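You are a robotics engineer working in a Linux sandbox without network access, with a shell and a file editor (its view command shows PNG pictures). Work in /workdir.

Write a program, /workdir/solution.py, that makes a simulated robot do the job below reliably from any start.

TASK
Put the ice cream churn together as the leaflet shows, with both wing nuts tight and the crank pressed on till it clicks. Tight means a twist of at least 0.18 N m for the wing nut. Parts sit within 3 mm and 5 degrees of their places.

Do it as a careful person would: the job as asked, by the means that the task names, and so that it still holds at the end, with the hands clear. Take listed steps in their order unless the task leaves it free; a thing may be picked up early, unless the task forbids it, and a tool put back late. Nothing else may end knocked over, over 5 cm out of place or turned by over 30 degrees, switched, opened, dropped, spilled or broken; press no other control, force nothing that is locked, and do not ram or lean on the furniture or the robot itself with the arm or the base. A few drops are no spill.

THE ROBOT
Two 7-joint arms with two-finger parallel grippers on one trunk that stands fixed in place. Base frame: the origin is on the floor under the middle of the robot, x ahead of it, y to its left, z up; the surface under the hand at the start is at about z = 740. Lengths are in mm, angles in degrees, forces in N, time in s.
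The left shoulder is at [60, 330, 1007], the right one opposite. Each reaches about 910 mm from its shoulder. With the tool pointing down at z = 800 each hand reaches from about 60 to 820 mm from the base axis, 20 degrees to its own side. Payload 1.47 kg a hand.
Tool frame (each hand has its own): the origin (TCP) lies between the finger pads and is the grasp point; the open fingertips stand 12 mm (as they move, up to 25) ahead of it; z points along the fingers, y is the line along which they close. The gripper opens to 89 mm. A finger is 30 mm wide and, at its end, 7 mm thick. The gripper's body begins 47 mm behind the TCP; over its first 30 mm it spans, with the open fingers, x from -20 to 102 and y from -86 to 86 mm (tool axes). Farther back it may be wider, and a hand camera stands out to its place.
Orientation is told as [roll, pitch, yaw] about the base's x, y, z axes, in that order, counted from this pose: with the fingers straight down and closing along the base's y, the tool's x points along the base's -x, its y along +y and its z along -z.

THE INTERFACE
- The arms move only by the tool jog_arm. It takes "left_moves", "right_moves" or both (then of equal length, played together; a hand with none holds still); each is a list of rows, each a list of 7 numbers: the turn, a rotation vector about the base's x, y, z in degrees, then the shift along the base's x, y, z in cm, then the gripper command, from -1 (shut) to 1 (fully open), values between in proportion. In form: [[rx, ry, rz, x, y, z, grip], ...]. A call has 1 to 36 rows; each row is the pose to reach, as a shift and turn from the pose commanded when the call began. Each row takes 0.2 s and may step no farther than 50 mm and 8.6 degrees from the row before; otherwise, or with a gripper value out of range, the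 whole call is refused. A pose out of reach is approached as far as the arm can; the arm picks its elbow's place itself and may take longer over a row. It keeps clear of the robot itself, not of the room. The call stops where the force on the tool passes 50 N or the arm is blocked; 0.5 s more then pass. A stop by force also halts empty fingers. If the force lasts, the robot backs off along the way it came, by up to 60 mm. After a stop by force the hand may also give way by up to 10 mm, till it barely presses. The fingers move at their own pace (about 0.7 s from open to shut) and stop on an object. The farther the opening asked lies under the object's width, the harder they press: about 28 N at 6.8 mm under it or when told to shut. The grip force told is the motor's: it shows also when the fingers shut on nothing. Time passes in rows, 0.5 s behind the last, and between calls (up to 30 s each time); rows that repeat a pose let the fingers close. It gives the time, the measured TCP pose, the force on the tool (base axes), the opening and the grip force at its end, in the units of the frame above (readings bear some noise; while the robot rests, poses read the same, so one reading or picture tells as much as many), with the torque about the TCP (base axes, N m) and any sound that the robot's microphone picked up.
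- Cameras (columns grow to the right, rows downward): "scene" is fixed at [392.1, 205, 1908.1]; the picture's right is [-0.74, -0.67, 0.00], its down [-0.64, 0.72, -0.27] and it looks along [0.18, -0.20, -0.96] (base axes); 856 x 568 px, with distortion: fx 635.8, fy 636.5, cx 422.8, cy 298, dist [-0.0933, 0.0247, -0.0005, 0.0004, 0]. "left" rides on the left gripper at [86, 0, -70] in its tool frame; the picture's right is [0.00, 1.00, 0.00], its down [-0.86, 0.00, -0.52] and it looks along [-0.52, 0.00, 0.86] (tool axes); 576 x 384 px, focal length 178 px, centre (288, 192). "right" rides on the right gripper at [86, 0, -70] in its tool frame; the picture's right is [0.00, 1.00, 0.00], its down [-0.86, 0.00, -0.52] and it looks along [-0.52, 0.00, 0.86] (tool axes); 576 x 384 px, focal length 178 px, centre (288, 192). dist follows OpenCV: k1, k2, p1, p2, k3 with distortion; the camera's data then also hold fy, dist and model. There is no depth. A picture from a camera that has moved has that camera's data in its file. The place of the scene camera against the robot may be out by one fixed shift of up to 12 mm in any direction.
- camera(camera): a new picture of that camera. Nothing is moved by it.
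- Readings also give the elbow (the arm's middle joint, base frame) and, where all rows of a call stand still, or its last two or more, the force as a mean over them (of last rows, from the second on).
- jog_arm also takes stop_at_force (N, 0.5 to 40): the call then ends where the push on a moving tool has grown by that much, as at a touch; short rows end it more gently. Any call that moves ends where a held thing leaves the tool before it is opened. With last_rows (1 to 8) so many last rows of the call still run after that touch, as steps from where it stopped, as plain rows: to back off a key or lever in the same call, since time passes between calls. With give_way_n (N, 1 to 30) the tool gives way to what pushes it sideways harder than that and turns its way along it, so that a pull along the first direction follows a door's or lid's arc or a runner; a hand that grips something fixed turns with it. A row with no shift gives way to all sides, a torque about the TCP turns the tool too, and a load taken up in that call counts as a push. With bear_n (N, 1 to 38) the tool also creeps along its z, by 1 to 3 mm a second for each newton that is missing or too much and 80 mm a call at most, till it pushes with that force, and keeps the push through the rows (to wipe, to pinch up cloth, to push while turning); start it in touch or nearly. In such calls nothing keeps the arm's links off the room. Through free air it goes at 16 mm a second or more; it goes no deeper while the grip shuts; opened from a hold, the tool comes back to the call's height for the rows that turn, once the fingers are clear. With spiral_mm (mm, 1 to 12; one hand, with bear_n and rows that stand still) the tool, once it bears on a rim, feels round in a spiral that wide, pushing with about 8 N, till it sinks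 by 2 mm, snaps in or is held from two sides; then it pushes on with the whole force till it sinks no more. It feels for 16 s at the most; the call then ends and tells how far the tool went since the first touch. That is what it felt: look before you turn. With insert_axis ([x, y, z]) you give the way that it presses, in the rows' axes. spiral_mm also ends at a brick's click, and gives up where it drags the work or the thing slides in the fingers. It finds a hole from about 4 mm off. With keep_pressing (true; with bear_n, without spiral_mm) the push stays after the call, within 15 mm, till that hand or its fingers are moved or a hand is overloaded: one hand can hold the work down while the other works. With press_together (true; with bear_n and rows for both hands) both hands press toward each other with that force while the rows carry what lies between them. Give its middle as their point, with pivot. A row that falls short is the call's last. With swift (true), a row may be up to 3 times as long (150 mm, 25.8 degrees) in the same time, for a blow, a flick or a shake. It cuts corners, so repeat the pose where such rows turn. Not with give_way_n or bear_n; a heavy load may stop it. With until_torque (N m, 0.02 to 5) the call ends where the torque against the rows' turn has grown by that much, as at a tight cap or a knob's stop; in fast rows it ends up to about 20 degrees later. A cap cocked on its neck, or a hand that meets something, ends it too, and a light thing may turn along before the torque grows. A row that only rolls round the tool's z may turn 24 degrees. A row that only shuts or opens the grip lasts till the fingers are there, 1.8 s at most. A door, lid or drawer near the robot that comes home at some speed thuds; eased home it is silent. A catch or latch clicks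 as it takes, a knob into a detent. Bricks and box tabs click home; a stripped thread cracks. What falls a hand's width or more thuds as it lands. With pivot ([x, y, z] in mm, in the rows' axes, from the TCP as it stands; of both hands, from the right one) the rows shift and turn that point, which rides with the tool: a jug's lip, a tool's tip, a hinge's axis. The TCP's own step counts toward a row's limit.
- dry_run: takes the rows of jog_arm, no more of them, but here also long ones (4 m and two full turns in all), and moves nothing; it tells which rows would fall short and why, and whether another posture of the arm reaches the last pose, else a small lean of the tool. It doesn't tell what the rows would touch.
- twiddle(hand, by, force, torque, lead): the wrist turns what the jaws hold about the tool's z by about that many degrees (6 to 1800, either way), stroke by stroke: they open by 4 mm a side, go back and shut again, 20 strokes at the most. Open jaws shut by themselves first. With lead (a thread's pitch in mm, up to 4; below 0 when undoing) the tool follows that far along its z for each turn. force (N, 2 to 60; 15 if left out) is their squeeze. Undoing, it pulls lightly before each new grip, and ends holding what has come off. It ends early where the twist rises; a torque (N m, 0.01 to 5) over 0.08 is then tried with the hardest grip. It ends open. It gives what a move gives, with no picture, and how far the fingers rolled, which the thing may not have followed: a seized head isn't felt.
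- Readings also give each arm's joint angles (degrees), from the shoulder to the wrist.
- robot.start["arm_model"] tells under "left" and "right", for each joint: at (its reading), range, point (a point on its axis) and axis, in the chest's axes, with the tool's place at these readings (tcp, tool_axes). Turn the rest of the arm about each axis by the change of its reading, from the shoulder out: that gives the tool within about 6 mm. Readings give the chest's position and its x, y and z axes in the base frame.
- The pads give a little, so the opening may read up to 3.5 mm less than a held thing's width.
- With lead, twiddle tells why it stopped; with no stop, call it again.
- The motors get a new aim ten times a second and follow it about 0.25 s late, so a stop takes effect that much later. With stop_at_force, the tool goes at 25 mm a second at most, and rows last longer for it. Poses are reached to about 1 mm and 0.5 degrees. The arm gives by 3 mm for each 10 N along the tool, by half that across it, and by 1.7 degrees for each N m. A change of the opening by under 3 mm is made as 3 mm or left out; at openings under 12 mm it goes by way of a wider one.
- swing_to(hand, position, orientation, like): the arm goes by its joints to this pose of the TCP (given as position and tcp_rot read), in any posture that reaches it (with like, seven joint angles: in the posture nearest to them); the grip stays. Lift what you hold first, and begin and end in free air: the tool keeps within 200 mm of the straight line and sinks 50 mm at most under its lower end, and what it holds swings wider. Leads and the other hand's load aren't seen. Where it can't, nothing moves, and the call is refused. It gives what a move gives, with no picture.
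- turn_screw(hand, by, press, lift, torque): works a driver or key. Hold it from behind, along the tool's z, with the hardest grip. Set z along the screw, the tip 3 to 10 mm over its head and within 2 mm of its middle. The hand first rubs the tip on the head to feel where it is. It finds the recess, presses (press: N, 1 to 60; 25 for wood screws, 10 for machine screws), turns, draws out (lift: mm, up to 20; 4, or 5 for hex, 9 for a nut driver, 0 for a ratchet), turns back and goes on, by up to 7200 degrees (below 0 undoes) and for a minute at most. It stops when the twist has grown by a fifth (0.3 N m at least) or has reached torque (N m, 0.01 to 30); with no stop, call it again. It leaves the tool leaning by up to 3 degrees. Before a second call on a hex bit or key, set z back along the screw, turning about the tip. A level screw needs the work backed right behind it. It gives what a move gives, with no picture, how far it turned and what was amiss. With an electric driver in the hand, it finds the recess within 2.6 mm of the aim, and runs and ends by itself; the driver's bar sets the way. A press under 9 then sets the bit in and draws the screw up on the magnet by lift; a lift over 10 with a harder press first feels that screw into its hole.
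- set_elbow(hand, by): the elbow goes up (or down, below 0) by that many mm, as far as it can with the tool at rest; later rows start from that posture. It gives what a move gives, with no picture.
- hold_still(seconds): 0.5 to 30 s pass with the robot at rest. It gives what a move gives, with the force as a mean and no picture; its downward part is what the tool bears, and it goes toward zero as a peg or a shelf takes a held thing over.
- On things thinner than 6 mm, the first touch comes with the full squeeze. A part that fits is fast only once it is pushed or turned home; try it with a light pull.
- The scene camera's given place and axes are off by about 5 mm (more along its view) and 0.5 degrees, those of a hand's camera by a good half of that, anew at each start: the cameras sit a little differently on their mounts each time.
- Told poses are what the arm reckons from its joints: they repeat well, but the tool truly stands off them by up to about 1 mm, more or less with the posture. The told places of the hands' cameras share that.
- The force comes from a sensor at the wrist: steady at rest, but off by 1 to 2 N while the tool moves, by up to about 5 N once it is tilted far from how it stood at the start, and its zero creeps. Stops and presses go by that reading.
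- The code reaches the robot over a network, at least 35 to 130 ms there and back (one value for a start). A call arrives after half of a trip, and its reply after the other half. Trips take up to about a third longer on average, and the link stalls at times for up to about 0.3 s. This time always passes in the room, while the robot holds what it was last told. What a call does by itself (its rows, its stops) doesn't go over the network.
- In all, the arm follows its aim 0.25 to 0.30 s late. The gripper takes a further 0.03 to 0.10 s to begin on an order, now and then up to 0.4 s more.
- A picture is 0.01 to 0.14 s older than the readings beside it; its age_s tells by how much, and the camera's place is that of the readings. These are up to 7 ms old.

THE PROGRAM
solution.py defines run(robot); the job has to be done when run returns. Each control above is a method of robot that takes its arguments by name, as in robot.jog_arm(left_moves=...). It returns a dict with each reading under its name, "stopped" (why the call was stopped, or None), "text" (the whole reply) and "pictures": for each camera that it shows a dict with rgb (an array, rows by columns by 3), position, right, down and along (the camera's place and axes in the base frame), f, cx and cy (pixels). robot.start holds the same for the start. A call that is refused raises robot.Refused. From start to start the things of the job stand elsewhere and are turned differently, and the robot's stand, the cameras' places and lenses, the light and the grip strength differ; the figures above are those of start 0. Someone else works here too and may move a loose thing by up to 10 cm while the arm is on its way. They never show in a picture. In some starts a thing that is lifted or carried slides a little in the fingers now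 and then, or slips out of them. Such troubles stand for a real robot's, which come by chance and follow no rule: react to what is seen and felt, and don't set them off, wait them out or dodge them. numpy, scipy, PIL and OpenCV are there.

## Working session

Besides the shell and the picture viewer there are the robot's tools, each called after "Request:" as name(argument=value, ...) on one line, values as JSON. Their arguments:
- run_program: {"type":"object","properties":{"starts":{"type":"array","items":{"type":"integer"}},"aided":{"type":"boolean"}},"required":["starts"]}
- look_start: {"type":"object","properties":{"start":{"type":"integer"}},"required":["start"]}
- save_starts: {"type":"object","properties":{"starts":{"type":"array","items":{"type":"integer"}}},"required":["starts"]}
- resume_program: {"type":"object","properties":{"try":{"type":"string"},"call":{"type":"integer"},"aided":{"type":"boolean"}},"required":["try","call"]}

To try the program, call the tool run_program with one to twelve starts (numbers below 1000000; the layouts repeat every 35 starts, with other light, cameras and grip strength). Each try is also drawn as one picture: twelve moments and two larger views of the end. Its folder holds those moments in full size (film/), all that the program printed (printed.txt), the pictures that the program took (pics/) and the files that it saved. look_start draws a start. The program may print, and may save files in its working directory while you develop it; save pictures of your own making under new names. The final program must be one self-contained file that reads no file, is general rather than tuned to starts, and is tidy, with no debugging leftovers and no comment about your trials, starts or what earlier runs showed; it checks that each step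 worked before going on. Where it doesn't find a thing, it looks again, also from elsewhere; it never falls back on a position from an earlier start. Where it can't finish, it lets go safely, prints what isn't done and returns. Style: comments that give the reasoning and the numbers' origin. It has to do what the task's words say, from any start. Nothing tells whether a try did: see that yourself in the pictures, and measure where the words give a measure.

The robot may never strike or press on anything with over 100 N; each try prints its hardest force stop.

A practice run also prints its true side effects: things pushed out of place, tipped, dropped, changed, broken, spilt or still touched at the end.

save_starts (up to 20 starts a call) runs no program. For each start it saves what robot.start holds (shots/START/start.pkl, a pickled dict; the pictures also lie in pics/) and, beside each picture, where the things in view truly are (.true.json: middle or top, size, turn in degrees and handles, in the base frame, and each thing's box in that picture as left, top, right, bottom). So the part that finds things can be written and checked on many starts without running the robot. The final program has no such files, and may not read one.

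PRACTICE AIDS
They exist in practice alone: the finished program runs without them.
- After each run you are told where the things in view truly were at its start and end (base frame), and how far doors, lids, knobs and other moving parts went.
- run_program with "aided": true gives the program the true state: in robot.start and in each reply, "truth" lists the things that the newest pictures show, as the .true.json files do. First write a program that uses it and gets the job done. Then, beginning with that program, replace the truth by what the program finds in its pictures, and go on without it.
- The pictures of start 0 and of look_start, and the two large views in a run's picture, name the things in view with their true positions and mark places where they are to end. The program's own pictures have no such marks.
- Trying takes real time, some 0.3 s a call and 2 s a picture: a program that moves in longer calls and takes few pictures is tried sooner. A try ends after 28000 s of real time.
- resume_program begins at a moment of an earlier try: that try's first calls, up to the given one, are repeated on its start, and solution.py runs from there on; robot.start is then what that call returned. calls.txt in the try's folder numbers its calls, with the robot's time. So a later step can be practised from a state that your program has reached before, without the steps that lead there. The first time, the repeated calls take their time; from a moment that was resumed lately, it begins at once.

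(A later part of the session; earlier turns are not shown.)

Request:
run_program(starts=[56,57,58,60,63,64,65,66,67,68,87,88], aided=true)

```text
start 56: the program ran to its end; ended at 819 s after 425 calls; force stops 0; side effects: none; picture: runs/026_start56/film.png
truly, at the start (base frame, mm): cream can middle [746.0, -53.0, 792.0], turned 93.0 degrees; dasher middle [686.0, 308.0, 809.0], turned 51.0 degrees; can lid middle [552.0, 122.0, 752.0], turned 92.0 degrees; gear bridge middle [721.0, -348.0, 761.0], turned -69.0 degrees; wing nut middle [422.0, 12.0, 747.0], turned -20.0 degrees; wing nut middle [534.0, -254.0, 747.0], turned 38.0 degrees; crank middle [592.0, -393.0, 752.0], turned -145.0 degrees; ice cream pail middle [605.0, -50.0, 816.0], turned -90.0 degrees
truly, at the end (base frame, mm): cream can middle [606.0, -51.0, 804.0], turned 140.0 degrees; can lid middle [607.0, -52.0, 861.0], turned 56.0 degrees; gear bridge middle [607.0, -50.0, 898.0], turned -91.0 degrees; wing nut middle [608.0, 47.0, 896.0], turned 26.0 degrees; wing nut middle [604.0, -147.0, 896.0], turned 85.0 degrees; crank middle [607.0, -81.0, 929.0], turned -91.0 degrees; wafer tin middle [665.0, 510.0, 800.0], turned -62.0 degrees
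The churn is put together.

start 57: the program ran to its end; ended at 1077 s after 574 calls; force stops 0; side effects: none; picture: runs/026_start57/film.png
truly, at the start (base frame, mm): cream can middle [668.0, 255.0, 792.0], turned 66.0 degrees; dasher middle [550.0, 287.0, 809.0], turned 41.0 degrees; can lid middle [590.0, 125.0, 752.0], turned -174.0 degrees; gear bridge middle [481.0, -336.0, 761.0], turned 159.0 degrees; wing nut middle [378.0, 76.0, 747.0], turned 95.0 degrees; wing nut middle [483.0, 72.0, 747.0], turned 102.0 degrees; crank middle [396.0, -34.0, 752.0], turned 17.0 degrees; ice cream pail middle [605.0, -50.0, 816.0], turned -90.0 degrees
truly, at the end (base frame, mm): cream can middle [607.0, -50.0, 804.0], turned 28.0 degrees; can lid middle [607.0, -49.0, 861.0], turned 157.0 degrees; gear bridge middle [607.0, -49.0, 898.0], turned 91.0 degrees; wing nut middle [605.0, 48.0, 896.0], turned 29.0 degrees; wing nut middle [609.0, -146.0, 896.0], turned 78.0 degrees; crank middle [608.0, -80.0, 929.0], turned -87.0 degrees; wafer tin middle [665.0, 510.0, 800.0], turned -62.0 degrees
The churn is put together.

start 58: the program ran to its end; ended at 856 s after 475 calls; force stops 0; side effects: none; picture: runs/026_start58/film.png
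truly, at the start (base frame, mm): cream can middle [775.0, 129.0, 792.0], turned -61.0 degrees; dasher middle [461.0, 231.0, 809.0], turned 115.0 degrees; can lid middle [388.0, 6.0, 752.0], turned -159.0 degrees; gear bridge middle [778.0, -427.0, 761.0], turned 89.0 degrees; wing nut middle [673.0, -448.0, 747.0], turned 106.0 degrees; wing nut middle [629.0, -295.0, 747.0], turned 61.0 degrees; crank middle [469.0, -331.0, 752.0], turned -102.0 degrees; ice cream pail middle [655.0, -100.0, 816.0], turned -90.0 degrees
truly, at the end (base frame, mm): cream can middle [656.0, -101.0, 804.0], turned -123.0 degrees; can lid middle [656.0, -101.0, 861.0], turned -162.0 degrees; gear bridge middle [656.0, -100.0, 898.0], turned 90.0 degrees; wing nut middle [656.0, -198.0, 896.0], turned -6.0 degrees; wing nut middle [648.0, 59.0, 752.0], turned -151.0 degrees; crank middle [469.0, -331.0, 752.0], turned -102.0 degrees
right wing nut: it has been moved
right wing nut: it slipped out of the fingers
left wing nut: it slipped out of the fingers
left wing nut: it slipped out of the fingers
left wing nut: it slipped out of the fingers
left wing nut: there is no way to reach it
left wing nut: there is no way to reach it
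left wing nut: there is no way to reach it
left wing nut: there is no way to reach it
Not done: the left wing nut is not on; the crank is not on

start 60: the program ran to its end; ended at 876 s after 493 calls; force stops 0; side effects: none; picture: runs/026_start60/film.png
truly, at the start (base frame, mm): cream can middle [453.0, 247.0, 792.0], turned -88.0 degrees; dasher middle [693.0, 409.0, 809.0], turned -117.0 degrees; can lid middle [399.0, 40.0, 752.0], turned 76.0 degrees; gear bridge middle [644.0, -155.0, 761.0], turned -85.0 degrees; wing nut middle [530.0, -63.0, 747.0], turned 145.0 degrees; wing nut middle [720.0, -60.0, 747.0], turned -166.0 degrees; crank middle [541.0, -223.0, 752.0], turned 138.0 degrees; ice cream pail middle [605.0, 100.0, 816.0], turned -90.0 degrees; toffee tin middle [665.0, -460.0, 790.0], turned -118.0 degrees
truly, at the end (base frame, mm): cream can middle [606.0, 100.0, 804.0], turned -114.0 degrees; can lid middle [606.0, 99.0, 861.0], turned 67.0 degrees; gear bridge middle [606.0, 101.0, 898.0], turned -91.0 degrees; wing nut middle [604.0, 3.0, 896.0], turned 53.0 degrees; wing nut middle [606.0, 197.0, 896.0], turned 38.0 degrees; crank middle [606.0, 70.0, 929.0], turned -90.0 degrees; toffee tin middle [665.0, -460.0, 790.0], turned -118.0 degrees
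The churn is put together.

start 63: the program ran to its end; ended at 1524 s after 796 calls; force stops 0; side effects: none; picture: runs/026_start63/film.png
truly, at the start (base frame, mm): cream can middle [440.0, -48.0, 792.0], turned -105.0 degrees; dasher middle [393.0, 299.0, 809.0], turned 130.0 degrees; can lid middle [367.0, 124.0, 752.0], turned -142.0 degrees; gear bridge middle [550.0, -349.0, 761.0], turned 168.0 degrees; wing nut middle [476.0, 181.0, 747.0], turned -31.0 degrees; wing nut middle [500.0, -143.0, 747.0], turned -32.0 degrees; crank middle [611.0, -124.0, 752.0], turned -77.0 degrees; ice cream pail middle [605.0, 50.0, 816.0], turned -90.0 degrees
truly, at the end (base frame, mm): cream can middle [600.0, 54.0, 804.0], turned -95.0 degrees; can lid middle [600.0, 54.0, 861.0], turned -122.0 degrees; gear bridge middle [600.0, 54.0, 898.0], turned 96.0 degrees; wing nut middle [590.0, 150.0, 896.0], turned 52.0 degrees; wing nut middle [610.0, -43.0, 896.0], turned 90.0 degrees; crank middle [608.0, 24.0, 929.0], turned -75.0 degrees; toffee tin middle [665.0, -510.0, 790.0], turned -118.0 degrees
left wing nut: there is no free way
left wing nut: it slipped out of the fingers
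crank: it does not come free
crank: it does not come free
crank: it does not come free
crank: it does not come free
crank: it does not come free
crank: it does not come free
crank: it does not come free
crank: it does not come free
The churn is put together.

start 64: the program ran to its end; ended at 910 s after 508 calls; force stops 0; side effects: none; picture: runs/026_start64/film.png
truly, at the start (base frame, mm): cream can middle [676.0, 77.0, 792.0], turned 27.0 degrees; dasher middle [676.0, 196.0, 809.0], turned -77.0 degrees; can lid middle [475.0, 169.0, 752.0], turned -5.0 degrees; gear bridge middle [726.0, -397.0, 761.0], turned 96.0 degrees; wing nut middle [734.0, -177.0, 747.0], turned -131.0 degrees; wing nut middle [500.0, -259.0, 747.0], turned 133.0 degrees; crank middle [419.0, -151.0, 752.0], turned 147.0 degrees; ice cream pail middle [605.0, -100.0, 816.0], turned -90.0 degrees
truly, at the end (base frame, mm): cream can middle [606.0, -98.0, 804.0], turned -27.0 degrees; can lid middle [607.0, -97.0, 861.0], turned -4.0 degrees; gear bridge middle [606.0, -98.0, 898.0], turned 90.0 degrees; wing nut middle [606.0, -1.0, 896.0], turned 42.0 degrees; wing nut middle [604.0, -195.0, 896.0], turned 140.0 degrees; crank middle [606.0, -129.0, 929.0], turned -89.0 degrees; wafer tin middle [665.0, 460.0, 800.0], turned -62.0 degrees
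right wing nut: it slipped out of the fingers
left wing nut: it has been moved
The churn is put together.

start 65: the program ran to its end; ended at 907 s after 491 calls; force stops 0; side effects: none; picture: runs/026_start65/film.png
truly, at the start (base frame, mm): cream can middle [667.0, 139.0, 792.0], turned -112.0 degrees; dasher middle [608.0, 313.0, 809.0], turned 122.0 degrees; can lid middle [457.0, 52.0, 752.0], turned -174.0 degrees; gear bridge middle [669.0, -350.0, 761.0], turned 150.0 degrees; wing nut middle [504.0, -340.0, 747.0], turned 137.0 degrees; wing nut middle [513.0, -49.0, 747.0], turned -138.0 degrees; crank middle [493.0, -175.0, 752.0], turned 166.0 degrees; wafer tin middle [715.0, 510.0, 800.0], turned -62.0 degrees; ice cream pail middle [655.0, -50.0, 816.0], turned -90.0 degrees
truly, at the end (base frame, mm): cream can middle [657.0, -46.0, 804.0], turned -111.0 degrees; can lid middle [658.0, -46.0, 861.0], turned 154.0 degrees; gear bridge middle [658.0, -46.0, 898.0], turned 90.0 degrees; wing nut middle [658.0, 50.0, 896.0], turned 177.0 degrees; wing nut middle [657.0, -144.0, 896.0], turned 76.0 degrees; crank middle [658.0, -77.0, 929.0], turned -90.0 degrees
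left wing nut: it has been moved
left wing nut: it slipped out of the fingers
The churn is put together.

start 66: the program ran to its end; ended at 861 s after 485 calls; force stops 0; side effects: none; picture: runs/026_start66/film.png
truly, at the start (base frame, mm): cream can middle [564.0, 420.0, 792.0], turned -134.0 degrees; dasher middle [387.0, 128.0, 809.0], turned 163.0 degrees; can lid middle [703.0, 424.0, 752.0], turned 150.0 degrees; gear bridge middle [700.0, -171.0, 761.0], turned -79.0 degrees; wing nut middle [374.0, -119.0, 747.0], turned -146.0 degrees; wing nut middle [600.0, -48.0, 747.0], turned 159.0 degrees; crank middle [546.0, -145.0, 752.0], turned -59.0 degrees; ice cream pail middle [605.0, 100.0, 816.0], turned -90.0 degrees; wafer tin middle [665.0, 660.0, 800.0], turned -62.0 degrees
truly, at the end (base frame, mm): cream can middle [605.0, 98.0, 804.0], turned 178.0 degrees; can lid middle [606.0, 98.0, 861.0], turned 81.0 degrees; gear bridge middle [605.0, 98.0, 898.0], turned -91.0 degrees; wing nut middle [605.0, 2.0, 896.0], turned 104.0 degrees; wing nut middle [606.0, 196.0, 896.0], turned -18.0 degrees; crank middle [605.0, 67.0, 929.0], turned -90.0 degrees; toffee tin middle [665.0, -460.0, 790.0], turned -118.0 degrees
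left wing nut: it slipped out of the fingers
The churn is put together.

start 67: the program ran to its end; ended at 1005 s after 554 calls; force stops 0; side effects: none; picture: runs/026_start67/film.png
truly, at the start (base frame, mm): cream can middle [596.0, 299.0, 792.0], turned -166.0 degrees; dasher middle [728.0, 426.0, 809.0], turned -47.0 degrees; can lid middle [413.0, -20.0, 752.0], turned 104.0 degrees; gear bridge middle [646.0, -310.0, 761.0], turned -180.0 degrees; wing nut middle [568.0, 203.0, 747.0], turned 24.0 degrees; wing nut middle [544.0, -166.0, 747.0], turned 88.0 degrees; crank middle [649.0, -109.0, 752.0], turned 145.0 degrees; ice cream pail middle [605.0, 50.0, 816.0], turned -90.0 degrees
truly, at the end (base frame, mm): cream can middle [607.0, 49.0, 804.0], turned 150.0 degrees; can lid middle [607.0, 49.0, 861.0], turned 114.0 degrees; gear bridge middle [607.0, 50.0, 898.0], turned 90.0 degrees; wing nut middle [606.0, 146.0, 896.0], turned 54.0 degrees; wing nut middle [606.0, -48.0, 896.0], turned 83.0 degrees; crank middle [607.0, 19.0, 929.0], turned -89.0 degrees; toffee tin middle [665.0, -510.0, 790.0], turned -118.0 degrees
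bridge: it has been moved
The churn is put together.

start 68: the program ran to its end; ended at 506 s after 338 calls; force stops 0; side effects: none; picture: runs/026_start68/film.png
truly, at the start (base frame, mm): cream can middle [673.0, 105.0, 792.0], turned -30.0 degrees; dasher middle [668.0, 291.0, 809.0], turned 25.0 degrees; can lid middle [430.0, 49.0, 752.0], turned 6.0 degrees; gear bridge middle [609.0, -352.0, 761.0], turned 90.0 degrees; wing nut middle [474.0, -188.0, 747.0], turned 118.0 degrees; wing nut middle [772.0, -264.0, 747.0], turned 11.0 degrees; crank middle [431.0, -334.0, 752.0], turned -22.0 degrees; ice cream pail middle [605.0, -100.0, 816.0], turned -90.0 degrees
truly, at the end (base frame, mm): cream can middle [604.0, -100.0, 804.0], turned 64.0 degrees; dasher middle [763.0, 206.0, 764.0], turned 97.0 degrees; can lid middle [430.0, 49.0, 752.0], turned 6.0 degrees; gear bridge middle [609.0, -352.0, 761.0], turned 90.0 degrees; wing nut middle [474.0, -188.0, 747.0], turned 118.0 degrees; wing nut middle [772.0, -264.0, 747.0], turned 11.0 degrees; crank middle [431.0, -334.0, 752.0], turned -22.0 degrees; wafer tin middle [665.0, 460.0, 800.0], turned -62.0 degrees
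can: it has been moved
can: it slipped out of the fingers
can: it has been moved
dasher: it slipped out of the fingers
dasher: it slipped out of the fingers
dasher: there is no way to reach it
dasher: there is no way to reach it
dasher: there is no way to reach it
dasher: there is no way to reach it
Not done: the dasher is not on; the lid is not on; the bridge is not on; the right wing nut is not on; the left wing nut is not on; the crank is not on

start 87: the program ran to its end; ended at 942 s after 512 calls; force stops 0; side effects: none; picture: runs/026_start87/film.png
truly, at the start (base frame, mm): cream can middle [760.0, 210.0, 792.0], turned 133.0 degrees; dasher middle [715.0, 321.0, 809.0], turned 164.0 degrees; can lid middle [492.0, 163.0, 752.0], turned -149.0 degrees; gear bridge middle [631.0, -273.0, 761.0], turned -120.0 degrees; wing nut middle [383.0, -251.0, 747.0], turned -139.0 degrees; wing nut middle [487.0, -124.0, 747.0], turned -40.0 degrees; crank middle [802.0, -168.0, 752.0], turned 75.0 degrees
truly, at the end (base frame, mm): cream can middle [656.0, -1.0, 804.0], turned 131.0 degrees; can lid middle [657.0, -1.0, 861.0], turned -163.0 degrees; gear bridge middle [657.0, -2.0, 898.0], turned -89.0 degrees; wing nut middle [658.0, -98.0, 896.0], turned 116.0 degrees; wing nut middle [655.0, 96.0, 896.0], turned 39.0 degrees; crank middle [655.0, -33.0, 929.0], turned -93.0 degrees
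left wing nut: there is no free way
left wing nut: there is no free way
The churn is put together.

start 88: the program ran to its end; ended at 1065 s after 607 calls; force stops 0; side effects: none; picture: runs/026_start88/film.png
truly, at the start (base frame, mm): cream can middle [751.0, 217.0, 792.0], turned 76.0 degrees; dasher middle [659.0, 393.0, 809.0], turned -179.0 degrees; can lid middle [374.0, 137.0, 752.0], turned 52.0 degrees; gear bridge middle [740.0, -260.0, 761.0], turned -97.0 degrees; wing nut middle [612.0, -306.0, 747.0], turned -150.0 degrees; wing nut middle [542.0, -68.0, 747.0], turned 80.0 degrees; crank middle [465.0, -153.0, 752.0], turned 82.0 degrees; ice cream pail middle [655.0, 0.0, 816.0], turned -90.0 degrees
truly, at the end (base frame, mm): cream can middle [656.0, 2.0, 804.0], turned 27.0 degrees; can lid middle [656.0, 2.0, 861.0], turned 42.0 degrees; gear bridge middle [656.0, 2.0, 898.0], turned -92.0 degrees; wing nut middle [653.0, -96.0, 896.0], turned 99.0 degrees; wing nut middle [659.0, 98.0, 896.0], turned 21.0 degrees; crank middle [656.0, -29.0, 929.0], turned -91.0 degrees
right wing nut: there is no free way
right wing nut: there is no free way
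right wing nut: there is no free way
left wing nut: it slipped out of the fingers
crank: it has been moved
The churn is put together.
```

```bash
cd /workdir; cat ev.sh; grep -n '>!!' runs/026_start58/dev.txt; W=170 ./ev.sh 026_start58 1 9999 '^>' | grep -v 'confirm' | tail -75
```

```text
#!/bin/bash
# ev.sh RUN [from-call] [to-call] : events + stops
awk -v a=${2:-0} -v b=${3:-99999} '/^#[0-9]+ /{n=substr($1,2)+0} n>=a&&n<=b' /workdir/runs/$1/dev.txt | grep -E "${4:-^>|blocked|left the}" | grep -vE "confirm.*(True|None)|hands_clear" | sed -E 's/\|M [^|]*//; s/stopped in row//; s/right wing nut/Rnut/; s/left wing nut/Lnut/' | cut -c1-${W:-150}
208:>!! right wing nut: it has been moved
291:>!! right wing nut: it slipped out of the fingers
404:>!! left wing nut: it slipped out of the fingers
466:>!! left wing nut: it slipped out of the fingers
502:>!! left wing nut: it slipped out of the fingers
536:>!! left wing nut: there is no way to reach it
555:>!! left wing nut: there is no way to reach it
573:>!! left wing nut: there is no way to reach it
591:>!! left wing nut: there is no way to reach it
597:>!! Not done: the left wing nut is not on; the crank is not on
> plan Rnut L11 r lean90@529,105 c4.1 az13 t-5 r0>az13 t18 px-3 d2.6 w34 
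> hover True roll-0 (691.5 -380.7 750.6) yaw102 lean113.0 
> check_hold Rnut pinch moved -0.4 -0.1 -0.1 turn -0.1 1.2 0.2 agree 0.67 err -0.4 1.4 -0.7 t90 y103 
> advance ===== Rnut #190
> find Rnut False max0.72 last0.25 w(12,)  [2s]
> plan Rnut L11 r M c2.2 az14 t-0 r0>az15 t90 px-0 d6.5 w34 
> hover False roll-17 (528.5 108.5 747.0) yaw104 lean90.0 
> plan Rnut L11 r M c5.3 az14 t-0 r0>az17 t90 px-0 d6.4 w34 
> hover True roll-17 (528.4 108.5 747.0) yaw104 lean90.0 
> check_hold Rnut pinch moved -0.0 -0.0 -1.3 turn -0.4 3.3 0.2 agree 0.69 err 0.5 0.9 1.6 t0 y88 
> check_hold Rnut pinch moved 0.6 0.0 -0.7 turn -0.3 0.0 -0.5 agree 0.67 err 0.3 0.1 1.8 t3 y88 
>!! Rnut: it slipped out of the fingers
> advance ===== Rnut #232
> look_for ===== Rnut #232
> find_off_table Rnut True n6 (656.0 -196.7 889.5) yaw11 lean0.9 0.56 0.71 err -0.0 0.5 -1.4 t0 y11 
> misfit Rnut 0.54 local (0.2 -0.3 -1.6) yaw100 lean0.9 err -0.0 0.5 -1.4 t0 y11 
> tighten ===== Rnut #238
> advance ===== Lnut #314
> find Lnut False max0.63 last0.23 w(12,)  [3s]
> plan Lnut L11 r M c3.1 az-27 t-5 r0>az1 t85 px-0 d5.0 w34 
> hover True roll-0 (620.2 -289.4 747.0) yaw60 lean90.0 
>!! Lnut: it slipped out of the fingers
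> advance ===== Lnut #337
> look_for ===== Lnut #337
> find_off_table Lnut False n6  
> find Lnut True max0.63 last0.29 w(250,) (707.2 78.8 750.6) yaw166 lean113.0 err -0.2 0.7 0.2 t113 y-15 [3s]
> find Lnut False max0.69 last0.26 w(12,)  [3s]
> plan Lnut L11 l lean90@529,109 c5.3 az75 t-5 r0>az-5 t18 px-3 d2.6 w34 
> hover True roll0 (708.1 77.2 750.6) yaw167 lean113.0 
> check_hold Lnut pinch moved -0.7 0.0 -0.9 turn -0.2 1.4 0.7 agree 0.70 err -0.7 -0.1 0.7 t91 y-96 
> advance ===== Lnut #367
> find Lnut False max0.78 last0.20 w(12,)  [2s]
> plan Lnut L11 l M c5.3 az-5 t-0 r0>az-31 t90 px-0 d6.3 w34 
> hover True roll17 (528.2 107.6 747.0) yaw85 lean90.0 
>!! Lnut: it slipped out of the fingers
> advance ===== Lnut #390
> look_for ===== Lnut #390
> find Lnut True max0.71 last0.34 w(250,) (517.8 108.2 747.0) yaw-94 lean90.0 err -0.3 0.1 -0.0 t90 y-94 [2s]
> find Lnut False max0.77 last0.29 w(12,)  [2s]
> plan Lnut L11 r M c7.3 az176 t-0 r0>az3 t90 px0 d6.2 w34 
> hover True roll-17 (517.9 108.6 746.9) yaw-94 lean90.0 
>!! Lnut: it slipped out of the fingers
> advance ===== Lnut #422
> look_for ===== Lnut #422
> find Lnut False max0.46 last0.28 w(250,)  [2s]
> find Lnut False max0.50 last0.38 w(250,)  [4s]
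> find_off_table Lnut True n10 (639.7 58.7 745.3) yaw28 lean42.7 0.60 0.60 0.54 0.56 err -0.7 0.0 1.4 t48 y-151 
> find Lnut False max0.56 last0.27 w(12,)  [3s]
> plan Lnut L11 NONE 
> make_way False [4s]
> plan Lnut L40 NONE 
> make_way False [4s]
>!! Lnut: there is no way to reach it
> advance ===== Lnut #445
> find Lnut False max0.54 last0.27 w(12,)  [2s]
> plan Lnut L11 NONE 
> make_way False [4s]
> plan Lnut L40 NONE 
> make_way False [4s]
>!! Lnut: there is no way to reach it
> advance ===== Lnut #455
> find Lnut False max0.63 last0.24 w(12,)  [2s]
> plan Lnut L11 NONE 
> make_way False [4s]
> plan Lnut L40 NONE 
> make_way False [4s]
>!! Lnut: there is no way to reach it
> advance ===== Lnut #465
> find Lnut False max0.55 last0.29 w(12,)  [2s]
> plan Lnut L11 NONE 
> make_way False [4s]
> plan Lnut L40 NONE 
> make_way False [4s]
>!! Lnut: there is no way to reach it
>!! Not done: the Lnut is not on; the crank is not on
```

```bash
cd /workdir; W=170 ./ev.sh 026_start68 1 9999 '^>' | grep -v 'confirm' | tail -48
```

```text
> find_off_table can True n1 (602.9 -99.2 751.6) yaw-91 lean1.1 0.76 err -0.5 -0.0 0.1 t180 y64 
> misfit can 0.32 local (-1.5 -1.9 -0.5) yaw-1 lean1.1 err -0.5 -0.0 0.1 t180 y64 
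> advance ===== dasher #214
> find dasher False max0.49 last0.08 w(12,)  
> plan dasher L11 l M c1.5 az-4 t20 r0>az-29 t20 px-0 d10.0 w12 
> hover True roll-0 (668.5 290.5 740.0) yaw25 lean0.0 
>!! dasher: it slipped out of the fingers
> advance ===== dasher #236
> look_for ===== dasher #236
> find dasher False max0.45 last0.13 w(250,)  
> find dasher False max0.51 last0.06 w(250,)  [4s]
> find_off_table dasher False n10  [2s]
> find dasher True max0.56 last0.35 w() (673.2 292.3 739.7) yaw25 lean0.0 err 0.2 -0.7 -0.3 t0 y25 [6s]
> find dasher False max0.49 last0.10 w(12,)  
> plan dasher L11 l M c1.5 az-3 t20 r0>az-29 t20 px-0 d10.0 w12 
> hover True roll-0 (672.6 292.9 740.0) yaw25 lean0.0 
>!! dasher: it slipped out of the fingers
> advance ===== dasher #292
> look_for ===== dasher #292
> find dasher True max0.57 last0.43 w(250,) (694.9 196.2 763.8) yaw97 lean90.0 err 0.3 -0.9 -0.2 t90 y97 [2s]
> find dasher False max0.64 last0.23 w(12,)  
> plan dasher L11 NONE 
> make_way False 
> plan dasher L40 NONE 
> make_way False 
>!! dasher: there is no way to reach it
> advance ===== dasher #308
> find dasher False max0.65 last0.24 w(12,)  [2s]
> plan dasher L11 NONE 
> make_way False 
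> plan dasher L40 NONE 
> make_way False 
>!! dasher: there is no way to reach it
> advance ===== dasher #318
> find dasher False max0.65 last0.24 w(12,)  [2s]
> plan dasher L11 NONE 
> make_way False 
> plan dasher L40 NONE 
> make_way False 
>!! dasher: there is no way to reach it
> advance ===== dasher #328
> find dasher False max0.67 last0.24 w(12,)  [2s]
> plan dasher L11 NONE 
> make_way False 
> plan dasher L40 NONE 
> make_way False 
>!! dasher: there is no way to reach it
>!! Not done: the dasher is not on; the lid is not on; the bridge is not on; the Rnut is not on; the Lnut is not on; the crank is not on
```

```bash
cd /workdir; for s in 58 63 64 65 66 88; do echo "== $s"; grep -B7 -E '>!! .*slipped' runs/026_start$s/dev.txt | grep -vE '^> confirm|pic ' | sed -E 's/\|M [^|]*//; s/\|J [^|]*//; s/stopped in row//' | cut -c1-175; done
```

```text
== 58
#223 345 r 3 |p 640.0 -200.8 917.1|a 17.2 86.7 -0.3|F -0.3 0.4 0.2|o 33.2|  
> check_hold right wing nut pinch moved 0.6 0.0 -0.7 turn -0.3 0.0 -0.5 agree 0.67 err 0.3 0.1 1.8 t3 y88 
#225 347 r 2 |p 639.9 -200.9 917.2|a 17.7 86.8 0.2|F 0.0 0.5 0.0|o 33.2|  
#226 348 r 2 |p 639.9 -201.1 912.2|a 17.7 86.8 0.2|F 0.0 0.1 -0.1|o 33.2|  
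#227 349 r 5 {'stop_at_force': 2.5}|p 639.6 -201.8 909.3|a 17.7 86.8 0.2|F 0.4 0.2 0.5|o 13.9|  4 (right hand): FORCE;  
>!! right wing nut: it slipped out of the fingers
--
> hover True roll-0 (620.2 -289.4 747.0) yaw60 lean90.0 
#327 579 r 2 |p 634.5 -297.3 795.3|a -29.9 -5.0 0.0|F -0.4 0.6 0.2|o 50.0|  
#328 584 r 18 {'stop_at_force': 4}|p 635.0 -297.7 763.5|a -29.9 -5.0 0.0|F -0.3 0.2 0.2|o 50.0|  18 (right hand): FORCE;  
#329 585 r 2 |p 635.1 -297.7 765.4|a -29.9 -5.0 0.0|F -0.3 0.2 -0.3|o 50.0|  
#330 586 r 1 |p 635.1 -297.7 765.4|a -29.9 -5.0 0.0|F 0.0 0.2 -0.1|o 34.0|  
#331 588 r 3 |p 634.9 -297.7 806.3|a -29.9 -5.0 0.0|F -0.3 0.2 0.0|o 34.0|  
#333 594 r 22 |p 580.9 35.7 957.4|a 2.5 72.6 0.0|F 0.0 0.3 -0.1|o 0.0|  22 (right hand): the held thing left the tool; the commanded pose is now the measured one {'heard': 'th
>!! left wing nut: it slipped out of the fingers
--
> hover True roll17 (528.2 107.6 747.0) yaw85 lean90.0 
#380 658 l 2 |p 542.8 106.7 794.4|a -5.2 -0.1 -0.1|F -0.3 0.2 -0.5|o 48.8|  
#381 662 l 18 {'stop_at_force': 4}|p 543.2 106.5 763.7|a -5.2 -0.1 -0.1|F -0.2 0.4 -0.3|o 48.8|  18 (left hand): FORCE;  
#382 664 l 2 |p 543.4 106.7 766.3|a -5.2 -0.1 -0.1|F -0.3 0.2 -0.7|o 48.8|  
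#383 666 l 1 |p 543.5 106.6 766.5|a -5.2 -0.1 -0.1|F -0.4 0.3 -0.6|o 33.7|  
#384 667 l 3 |p 542.8 105.9 806.1|a -5.2 -0.1 -0.1|F -0.2 0.4 -0.8|o 33.7|  
#386 669 l 18 |p 564.3 94.4 843.6|a -8.7 20.7 0.1|F -0.2 -0.1 -0.7|o 0.0|  4 (left hand): the held thing left the tool; the commanded pose is now the measured one 
>!! left wing nut: it slipped out of the fingers
--
> hover True roll-17 (517.9 108.6 746.9) yaw-94 lean90.0 
#412 704 r 2 |p 502.0 109.4 793.9|a 176.3 -0.0 0.2|F -0.5 0.2 -0.2|o 50.0|  
#413 709 r 18 {'stop_at_force': 4}|p 503.1 110.2 762.3|a 176.3 -0.0 0.2|F -0.4 0.1 0.3|o 50.0|  18 (right hand): FORCE;  
#414 710 r 2 |p 502.9 109.9 764.3|a 176.3 -0.0 0.2|F -0.2 0.1 -0.3|o 50.0|  
#415 712 r 1 |p 502.8 110.0 764.3|a 176.5 -0.0 0.2|F -0.1 0.2 -0.3|o 33.7|  
#416 713 r 3 |p 502.9 109.6 805.5|a 176.5 -0.0 0.2|F -0.3 0.2 -0.4|o 33.7|  
#418 717 r 22 |p 551.7 85.3 863.3|a 112.2 33.8 0.0|F -0.5 0.3 -0.4|o 0.0|  13 (right hand): the held thing left the tool; the commanded pose is now the measured one 
>!! left wing nut: it slipped out of the fingers
== 63
#353 616 l 3 |p 590.2 159.5 917.1|a -45.6 86.8 1.5|F -0.3 0.4 0.3|o 33.6|  
> check_hold left wing nut pinch moved 0.1 -0.0 -0.1 turn 0.0 0.3 -0.2 agree 0.70 err -0.4 0.9 0.8 t3 y62 
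#355 617 l 2 |p 590.0 159.3 916.9|a -45.7 86.5 1.8|F -0.1 0.2 0.0|o 33.6|  
#356 618 l 2 |p 590.0 159.9 911.9|a -45.6 86.5 1.8|F -0.1 0.1 0.2|o 33.6|  
#357 620 l 5 {'stop_at_force': 2.5}|p 588.2 163.9 907.2|a -46.1 86.4 1.6|F -5.2 6.6 1.2|o 23.1|  4 (left hand): FORCE;  
>!! left wing nut: it slipped out of the fingers
== 64
#197 294 r 3 |p 588.3 -199.8 916.2|a 13.2 87.0 -0.3|F 0.2 -0.5 -0.2|o 33.5|  
> check_hold right wing nut pinch moved -0.0 -0.1 -0.2 turn -0.1 0.7 0.1 agree 0.67 err -0.3 0.4 1.5 t3 y120 
#199 295 r 2 |p 588.4 -199.9 915.8|a 13.2 86.5 -0.2|F 0.2 -0.3 0.0|o 33.5|  
#200 296 r 2 |p 589.0 -199.7 911.8|a 13.3 86.6 -0.2|F 0.5 -0.4 0.1|o 33.5|  
#201 297 r 5 {'stop_at_force': 2.5}|p 588.8 -200.6 906.9|a 13.1 86.5 -0.3|F 0.6 -2.4 -2.5|o 13.7|  4 (right hand): FORCE;  
>!! right wing nut: it slipped out of the fingers
== 65
#318 564 r 3 |p 637.8 43.4 917.1|a 13.7 86.5 -1.4|F 2.4 2.6 -0.4|o 33.7|  
> check_hold left wing nut pinch moved 0.4 -0.0 -0.4 turn -0.3 0.2 0.6 agree 0.61 err -0.6 -0.4 1.8 t4 y120 
#320 565 r 2 |p 638.8 43.7 917.2|a 13.8 86.6 -1.9|F 2.5 2.6 -0.3|o 33.7|  
#321 566 r 2 |p 638.9 43.7 912.0|a 13.8 86.6 -1.9|F 2.5 2.5 -0.3|o 33.7|  
#322 568 r 5 {'stop_at_force': 2.5}|p 638.7 43.2 908.8|a 13.8 86.6 -1.8|F 2.4 2.3 0.2|o 14.3|  4 (right hand): FORCE;  
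>!! left wing nut: it slipped out of the fingers
== 66
> check_hold left wing nut pinch moved 0.5 -0.1 -0.4 turn -0.1 -0.3 -0.2 agree 0.72 err 0.4 -1.6 0.9 t3 y60 
#330 556 l 2 |p 588.0 198.4 916.3|a -12.5 87.3 -0.7|F 1.0 -0.4 0.0|o 33.5|  
#331 557 l 2 |p 588.0 198.4 911.0|a -12.6 87.3 -0.7|F 0.9 -0.4 0.0|o 33.5|  
#332 558 l 5 {'stop_at_force': 2.5}|p 587.8 198.0 905.9|a -12.5 87.5 -0.7|F 1.2 -0.7 0.3|o 33.5|  5 (left hand): FORCE;  
#333 560 l 6 {'stop_at_force': 4}|p 588.0 198.7 906.4|a -12.5 87.5 -0.6|F -2.5 0.3 -0.1|o 13.5|  4 (left hand): FORCE;  
>!! left wing nut: it slipped out of the fingers
== 88
> check_hold left wing nut pinch moved 0.6 -0.0 -0.5 turn 0.2 -0.2 -0.3 agree 0.68 err 0.1 1.0 2.1 t3 y44 
#404 672 l 2 |p 640.3 106.6 916.5|a -28.8 86.8 0.4|F -0.1 -0.5 -0.6|o 33.5|  
#405 672 l 2 |p 640.4 106.7 911.4|a -28.7 86.9 0.4|F -0.1 -0.6 -0.4|o 33.5|  
#406 674 l 5 {'stop_at_force': 2.5}|p 640.3 106.3 907.6|a -28.7 87.0 0.4|F -0.1 -0.5 -0.1|o 33.2|  5 (left hand): FORCE;  
#407 675 l 6 {'stop_at_force': 4}|p 640.4 107.8 906.9|a -28.6 86.9 0.5|F 0.8 2.2 -0.3|o 13.5|  2 (left hand): the held thing left the tool; the commanded pose is now the measu
>!! left wing nut: it slipped out of the fingers
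```

```bash
cd /workdir; W=190 ./ev.sh 026_start63 300 560 '^>' | head -70
```

```text
> find Lnut False max0.67 last0.31 w(12,)  [2s]
> plan Lnut L11 l M c3.2 az-121 t-0 r0>az-13 t90 px0 d6.3 w34 
> hover True roll-0 (481.8 190.9 746.9) yaw-32 lean90.0 
> check_hold Lnut pinch moved 0.2 0.1 -0.2 turn 0.2 3.5 -0.4 agree 0.67 err -0.7 -0.2 -0.0 t90 y-32 
>!! Lnut: there is no free way
> advance ===== Lnut #330
> find Lnut False max0.69 last0.29 w(12,)  [2s]
> plan Lnut L11 l M c6.4 az-122 t-0 r0>az-45 t90 px-0 d6.3 w34 
> hover True roll17 (480.7 191.6 747.0) yaw-35 lean90.0 
> check_hold Lnut pinch moved -0.1 0.0 -0.3 turn 0.1 2.8 -1.6 agree 0.70 err -0.5 0.3 -0.2 t2 y62 
> check_hold Lnut pinch moved 0.1 -0.0 -0.1 turn 0.0 0.3 -0.2 agree 0.70 err -0.4 0.9 0.8 t3 y62 
>!! Lnut: it slipped out of the fingers
> advance ===== Lnut #362
> look_for ===== Lnut #362
> find_off_table Lnut True n6 (601.6 143.9 890.3) yaw69 lean2.0 0.69 0.70 err 0.2 -0.1 -0.5 t0 y69 
> misfit Lnut 0.49 local (0.7 0.2 -1.3) yaw156 lean2.0 err 0.2 -0.1 -0.5 t0 y69 
> tighten ===== Lnut #368
> advance ===== crank #444
> find crank False max0.70 last0.14 w(12,)  
> plan crank L11 r lean0@496,-80 c3.9 az13 t60 r0>az-7 t-30 px-7 d9.3 w24 
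> hover True roll-0 (625.0 -89.3 751.9) yaw-77 lean90.0 
> check_hold crank pinch moved -2.5 -0.4 1.9 turn 0.3 -0.7 1.8 agree 0.68 err -2.1 -0.2 -0.1 t2 y-98 
> advance ===== crank #471
> find crank False max0.67 last0.00 w(12,)  
> plan crank L11 l M c4.6 az-73 t-0 r0>az-64 t0 px-3 d10.0 w24 [4s]
> hover True roll-0 (496.2 -80.1 740.1) yaw-96 lean0.2 
> check_hold crank pinch moved -0.0 -0.0 -0.0 turn -0.0 0.0 -0.0 agree 0.20 err -5.5 -1.1 -0.2 t1 y-78 
> check_hold crank pinch moved -0.0 -0.0 -0.0 turn -0.0 0.0 -0.0 agree 0.19 err -5.3 -0.8 -0.1 t1 y-78 
> find_off_table crank True n12 (605.8 49.0 904.6) yaw156 lean3.0 0.44 err -36.6 45.0 -3.3 t0 y-78 
> misfit crank 23.30 local (-1.8 -0.9 -2.4) yaw-117 lean3.0 err -36.6 45.0 -3.3 t0 y-78 
> advance ===== crank #508
> look_for ===== crank #508
> find_off_table crank False n12  
> find crank False max0.30 last0.15 w(250,)  [2s]
> find_off_table crank True n12 (608.5 47.6 905.1) yaw-85 lean8.2 0.41 0.44 0.37 0.64 err -4.6 -1.6 -0.9 t0 y-78 
> misfit crank 1.66 local (0.1 1.9 -2.0) yaw3 lean8.2 err -4.6 -1.6 -0.9 t0 y-78 
> find crank False max0.29 last0.11 w(250,)  [3s]
> find_off_table crank True n10 (607.5 49.9 910.1) yaw-80 lean2.3 0.65 0.62 0.80 0.44 err 0.5 -0.4 1.8 t0 y-78 
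> find_off_table crank True n1 (607.0 48.0 907.3) yaw-78 lean0.8 0.65 0.67 err 0.4 -1.2 0.4 t0 y-78 
> plan crank L11 l M c4.3 az12 t5 r0>az3 t4 px-3 d7.0 w24 [2s]
> find_off_table crank True n1 (605.4 47.0 904.5) yaw-77 lean1.8 0.77 err -0.8 -1.6 -1.6 t0 y-78 
> hover True roll2 (605.4 47.0 904.5) yaw-77 lean1.8 
>!! crank: it does not come free
> advance ===== crank #542
> look_for ===== crank #542
> find_off_table crank False n12  
> find crank False max0.25 last0.00 w(250,)  [2s]
> find_off_table crank True n12 (607.8 48.4 905.5) yaw-82 lean8.1 0.46 0.51 0.56 0.55 err -4.0 -1.2 -0.9 t0 y-78 
> misfit crank 1.63 local (-0.4 2.1 -1.5) yaw5 lean8.1 err -4.0 -1.2 -0.9 t0 y-78 
> find crank False max0.41 last0.26 w(250,)  [3s]
> find_off_table crank True n10 (606.1 48.1 905.7) yaw-78 lean1.5 0.68 0.74 0.79 0.74 err -0.7 -0.8 -0.6 t0 y-78 
> find_off_table crank True n1 (605.8 48.4 906.1) yaw-77 lean2.2 0.68 0.64 err -0.9 -0.5 -0.3 t0 y-78 
> plan crank L11 l M c4.1 az-27 t-0 r0>az-37 t-2 px-3 d7.0 w24 
```

View /workdir/runs/026_start63/film.png

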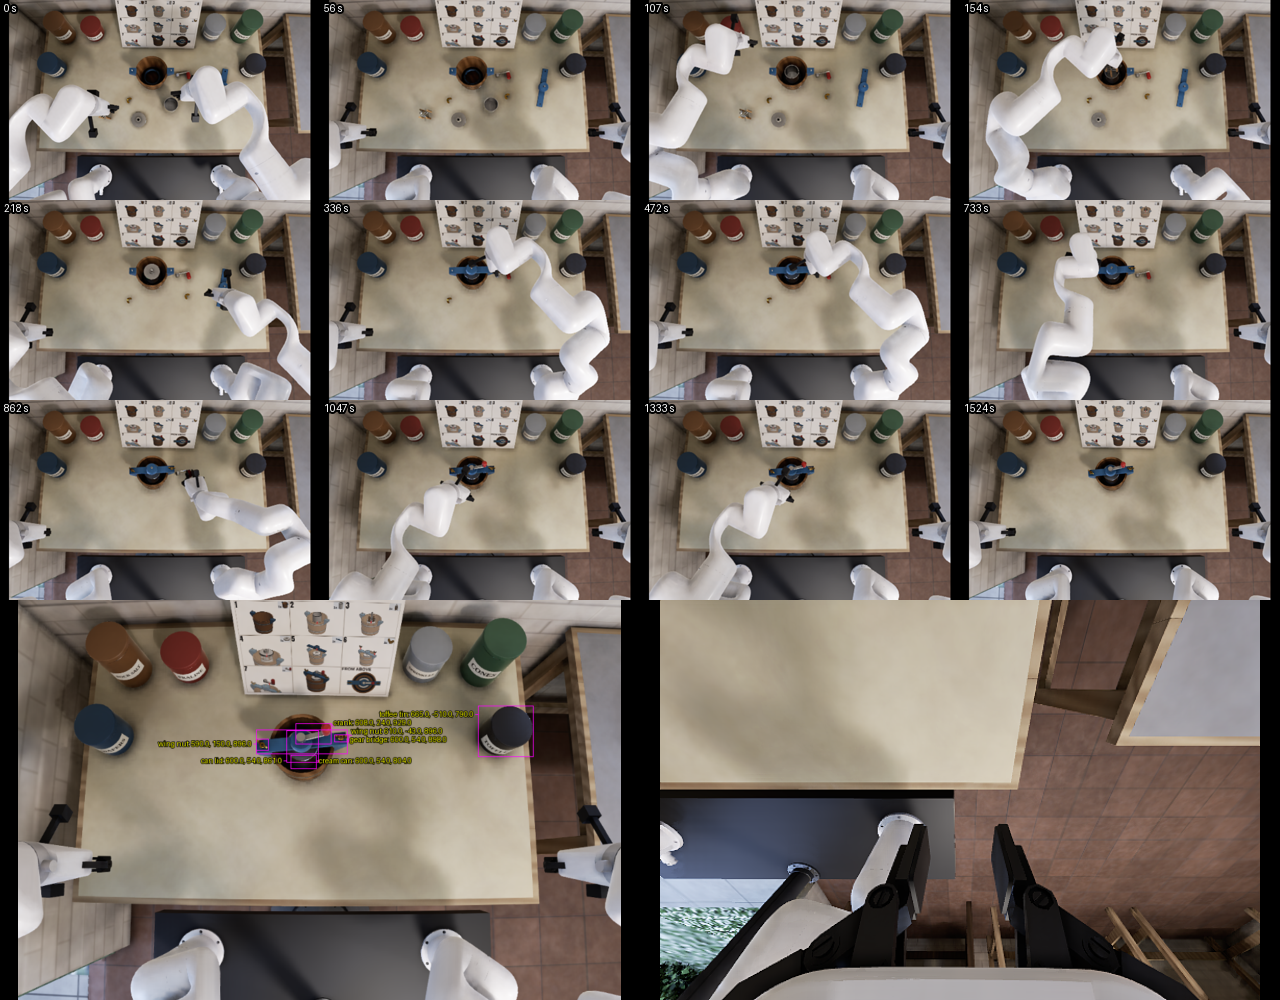

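```bash
cd /workdir; awk '/^#[0-9]+ /{n=substr($1,2)+0} n>=478&&n<=508' runs/026_start63/dev.txt | sed -E 's/\|J [^|]*//; s/stopped in row//' | cut -c1-190
```

```text
#479 888 r 14 |p 299.5 -480.4 1050.4|a -0.3 -0.1 0.0|F 0.5 0.0 0.0|M 0.00 0.09 0.01|o 40.9|  
> plan crank L11 l M c4.6 az-73 t-0 r0>az-64 t0 px-3 d10.0 w24 [4s]
#482 889 l 1 |p 299.9 480.2 1049.9|a 0.0 -0.3 -0.1|F -0.3 0.1 -0.5|M -0.01 -0.03 0.00|o 39.9|  
#484 895 l 22 |p 496.8 -83.8 818.5|a -73.2 -0.3 0.1|F -0.1 -0.2 -0.2|M 0.03 -0.01 0.00|o 39.9|  
#485 896 l 1 |p 497.1 -83.1 818.4|a -73.3 -0.3 0.1|F -0.2 0.1 -0.3|M -0.01 -0.02 -0.01|o 39.9|  
#486 pic 64 left 
> confirm crank True max0.65 last0.65 d -0.6 -0.3 -0.0 err -1.1 -1.0 0.0 t0 y-97 
> hover True roll-0 (496.2 -80.1 740.1) yaw-96 lean0.2 
#487 897 l 2 |p 497.1 -83.1 818.4|a -73.3 -0.3 0.1|F -0.4 0.1 -0.4|M 0.00 -0.05 0.00|o 39.9|  
#488 900 l 13 {'stop_at_force': 6}|p 496.8 -83.3 766.4|a -73.3 -0.3 0.1|F -0.2 0.0 -0.1|M 0.00 -0.01 0.00|o 39.9|  
#489 901 l 1 |p 496.9 -83.3 766.7|a -73.3 -0.4 0.1|F -0.2 0.2 0.0|M 0.01 0.01 0.00|o 23.4|  
#490 902 l 3 |p 496.8 -83.1 807.1|a -73.3 -0.4 0.1|F -0.3 0.0 -1.0|M 0.02 -0.04 -0.01|o 23.4|  
#492 906 l 11 |p 608.3 43.9 965.4|a -64.4 -0.2 0.1|F -0.2 0.0 -1.1|M 0.02 -0.02 0.00|o 23.4|  
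#493 pic 65 left 
> check_hold crank pinch moved -0.0 -0.0 -0.0 turn -0.0 0.0 -0.0 agree 0.20 err -5.5 -1.1 -0.2 t1 y-78 
> confirm pail True max0.81 last0.81 d -0.2 0.4 -0.1 err -0.3 -0.9 0.0 t0 y-87 
#494 907 l 2 |p 608.1 43.7 965.5|a -64.5 -0.2 0.1|F -0.3 -0.1 -1.0|M 0.04 -0.03 0.00|o 23.4|  
#495 908 l 2 |p 607.5 44.2 955.5|a -64.5 -0.2 0.1|F -0.2 0.0 -0.8|M 0.02 -0.04 0.01|o 23.4|  
#496 pic 66 left 
> check_hold crank pinch moved -0.0 -0.0 -0.0 turn -0.0 0.0 -0.0 agree 0.19 err -5.3 -0.8 -0.1 t1 y-78 
> confirm pail True max0.80 last0.80 d 0.1 0.1 -0.0 err -0.2 -0.7 -0.0 t0 y-87 
#497 910 l 2 |p 607.5 43.8 955.3|a -64.5 -0.2 0.1|F -0.4 -0.1 -0.9|M 0.02 -0.05 0.00|o 23.4|  
#498 911 l 2 |p 607.9 44.1 950.3|a -64.5 -0.2 0.1|F -0.3 0.1 -1.0|M 0.01 -0.03 0.00|o 23.4|  
#499 913 l 11 {'stop_at_force': 7}|p 608.5 44.8 943.8|a -64.5 -0.3 0.0|F -0.3 1.2 -0.5|M 0.02 -0.03 0.01|o 23.4|  7 (left hand): FORCE;  
#500 918 l 24 {'stop_at_force': 15}|p 608.3 45.4 934.8|a -65.0 -0.4 -0.1|F -1.3 5.1 8.0|M 0.08 0.17 -0.08|o 23.4|  
#501 919 l 1 {'stop_at_force': 7}|p 608.3 45.3 934.8|a -64.7 -0.4 -0.1|F -2.6 6.5 8.4|M 0.06 0.14 -0.01|o 23.4|  
#502 920 l 1 |p 607.9 45.3 935.0|a -64.8 -0.4 -0.1|F 0.9 2.9 -0.4|M 0.02 -0.02 0.00|o 23.4|  
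#503 923 l 14 {'stop_at_force': 15}|p 608.2 45.2 934.7|a -64.7 -0.4 0.0|F -3.3 6.0 12.0|M 0.13 0.22 0.01|o 23.4|  
#504 928 l 18 {'stop_at_force': 24}|p 608.5 44.8 931.6|a -64.9 -0.0 0.2|F -7.8 8.3 23.9|M 0.08 0.28 -0.08|o 23.4|  {'heard': 'snap'}
#505 928 l 1 |p 608.5 44.8 931.6|a -65.0 -0.0 0.1|F 1.9 2.5 -0.6|M -0.01 -0.02 -0.02|o 23.4|  
#506 930 l 1 |p 607.5 44.0 931.7|a -65.0 -0.0 0.1|F -0.2 0.1 -0.4|M 0.00 -0.03 0.00|o 41.6|  
#507 931 l 3 |p 607.6 44.1 977.0|a -65.0 0.1 0.2|F -0.3 -0.2 -0.5|M 0.04 -0.04 0.00|o 41.6|  
#508 pic 67 left 
> find_off_table crank True n12 (605.8 49.0 904.6) yaw156 lean3.0 0.44 err -36.6 45.0 -3.3 t0 y-78 
> misfit crank 23.30 local (-1.8 -0.9 -2.4) yaw-117 lean3.0 err -36.6 45.0 -3.3 t0 y-78 
> advance ===== crank #508
> look_for ===== crank #508
```

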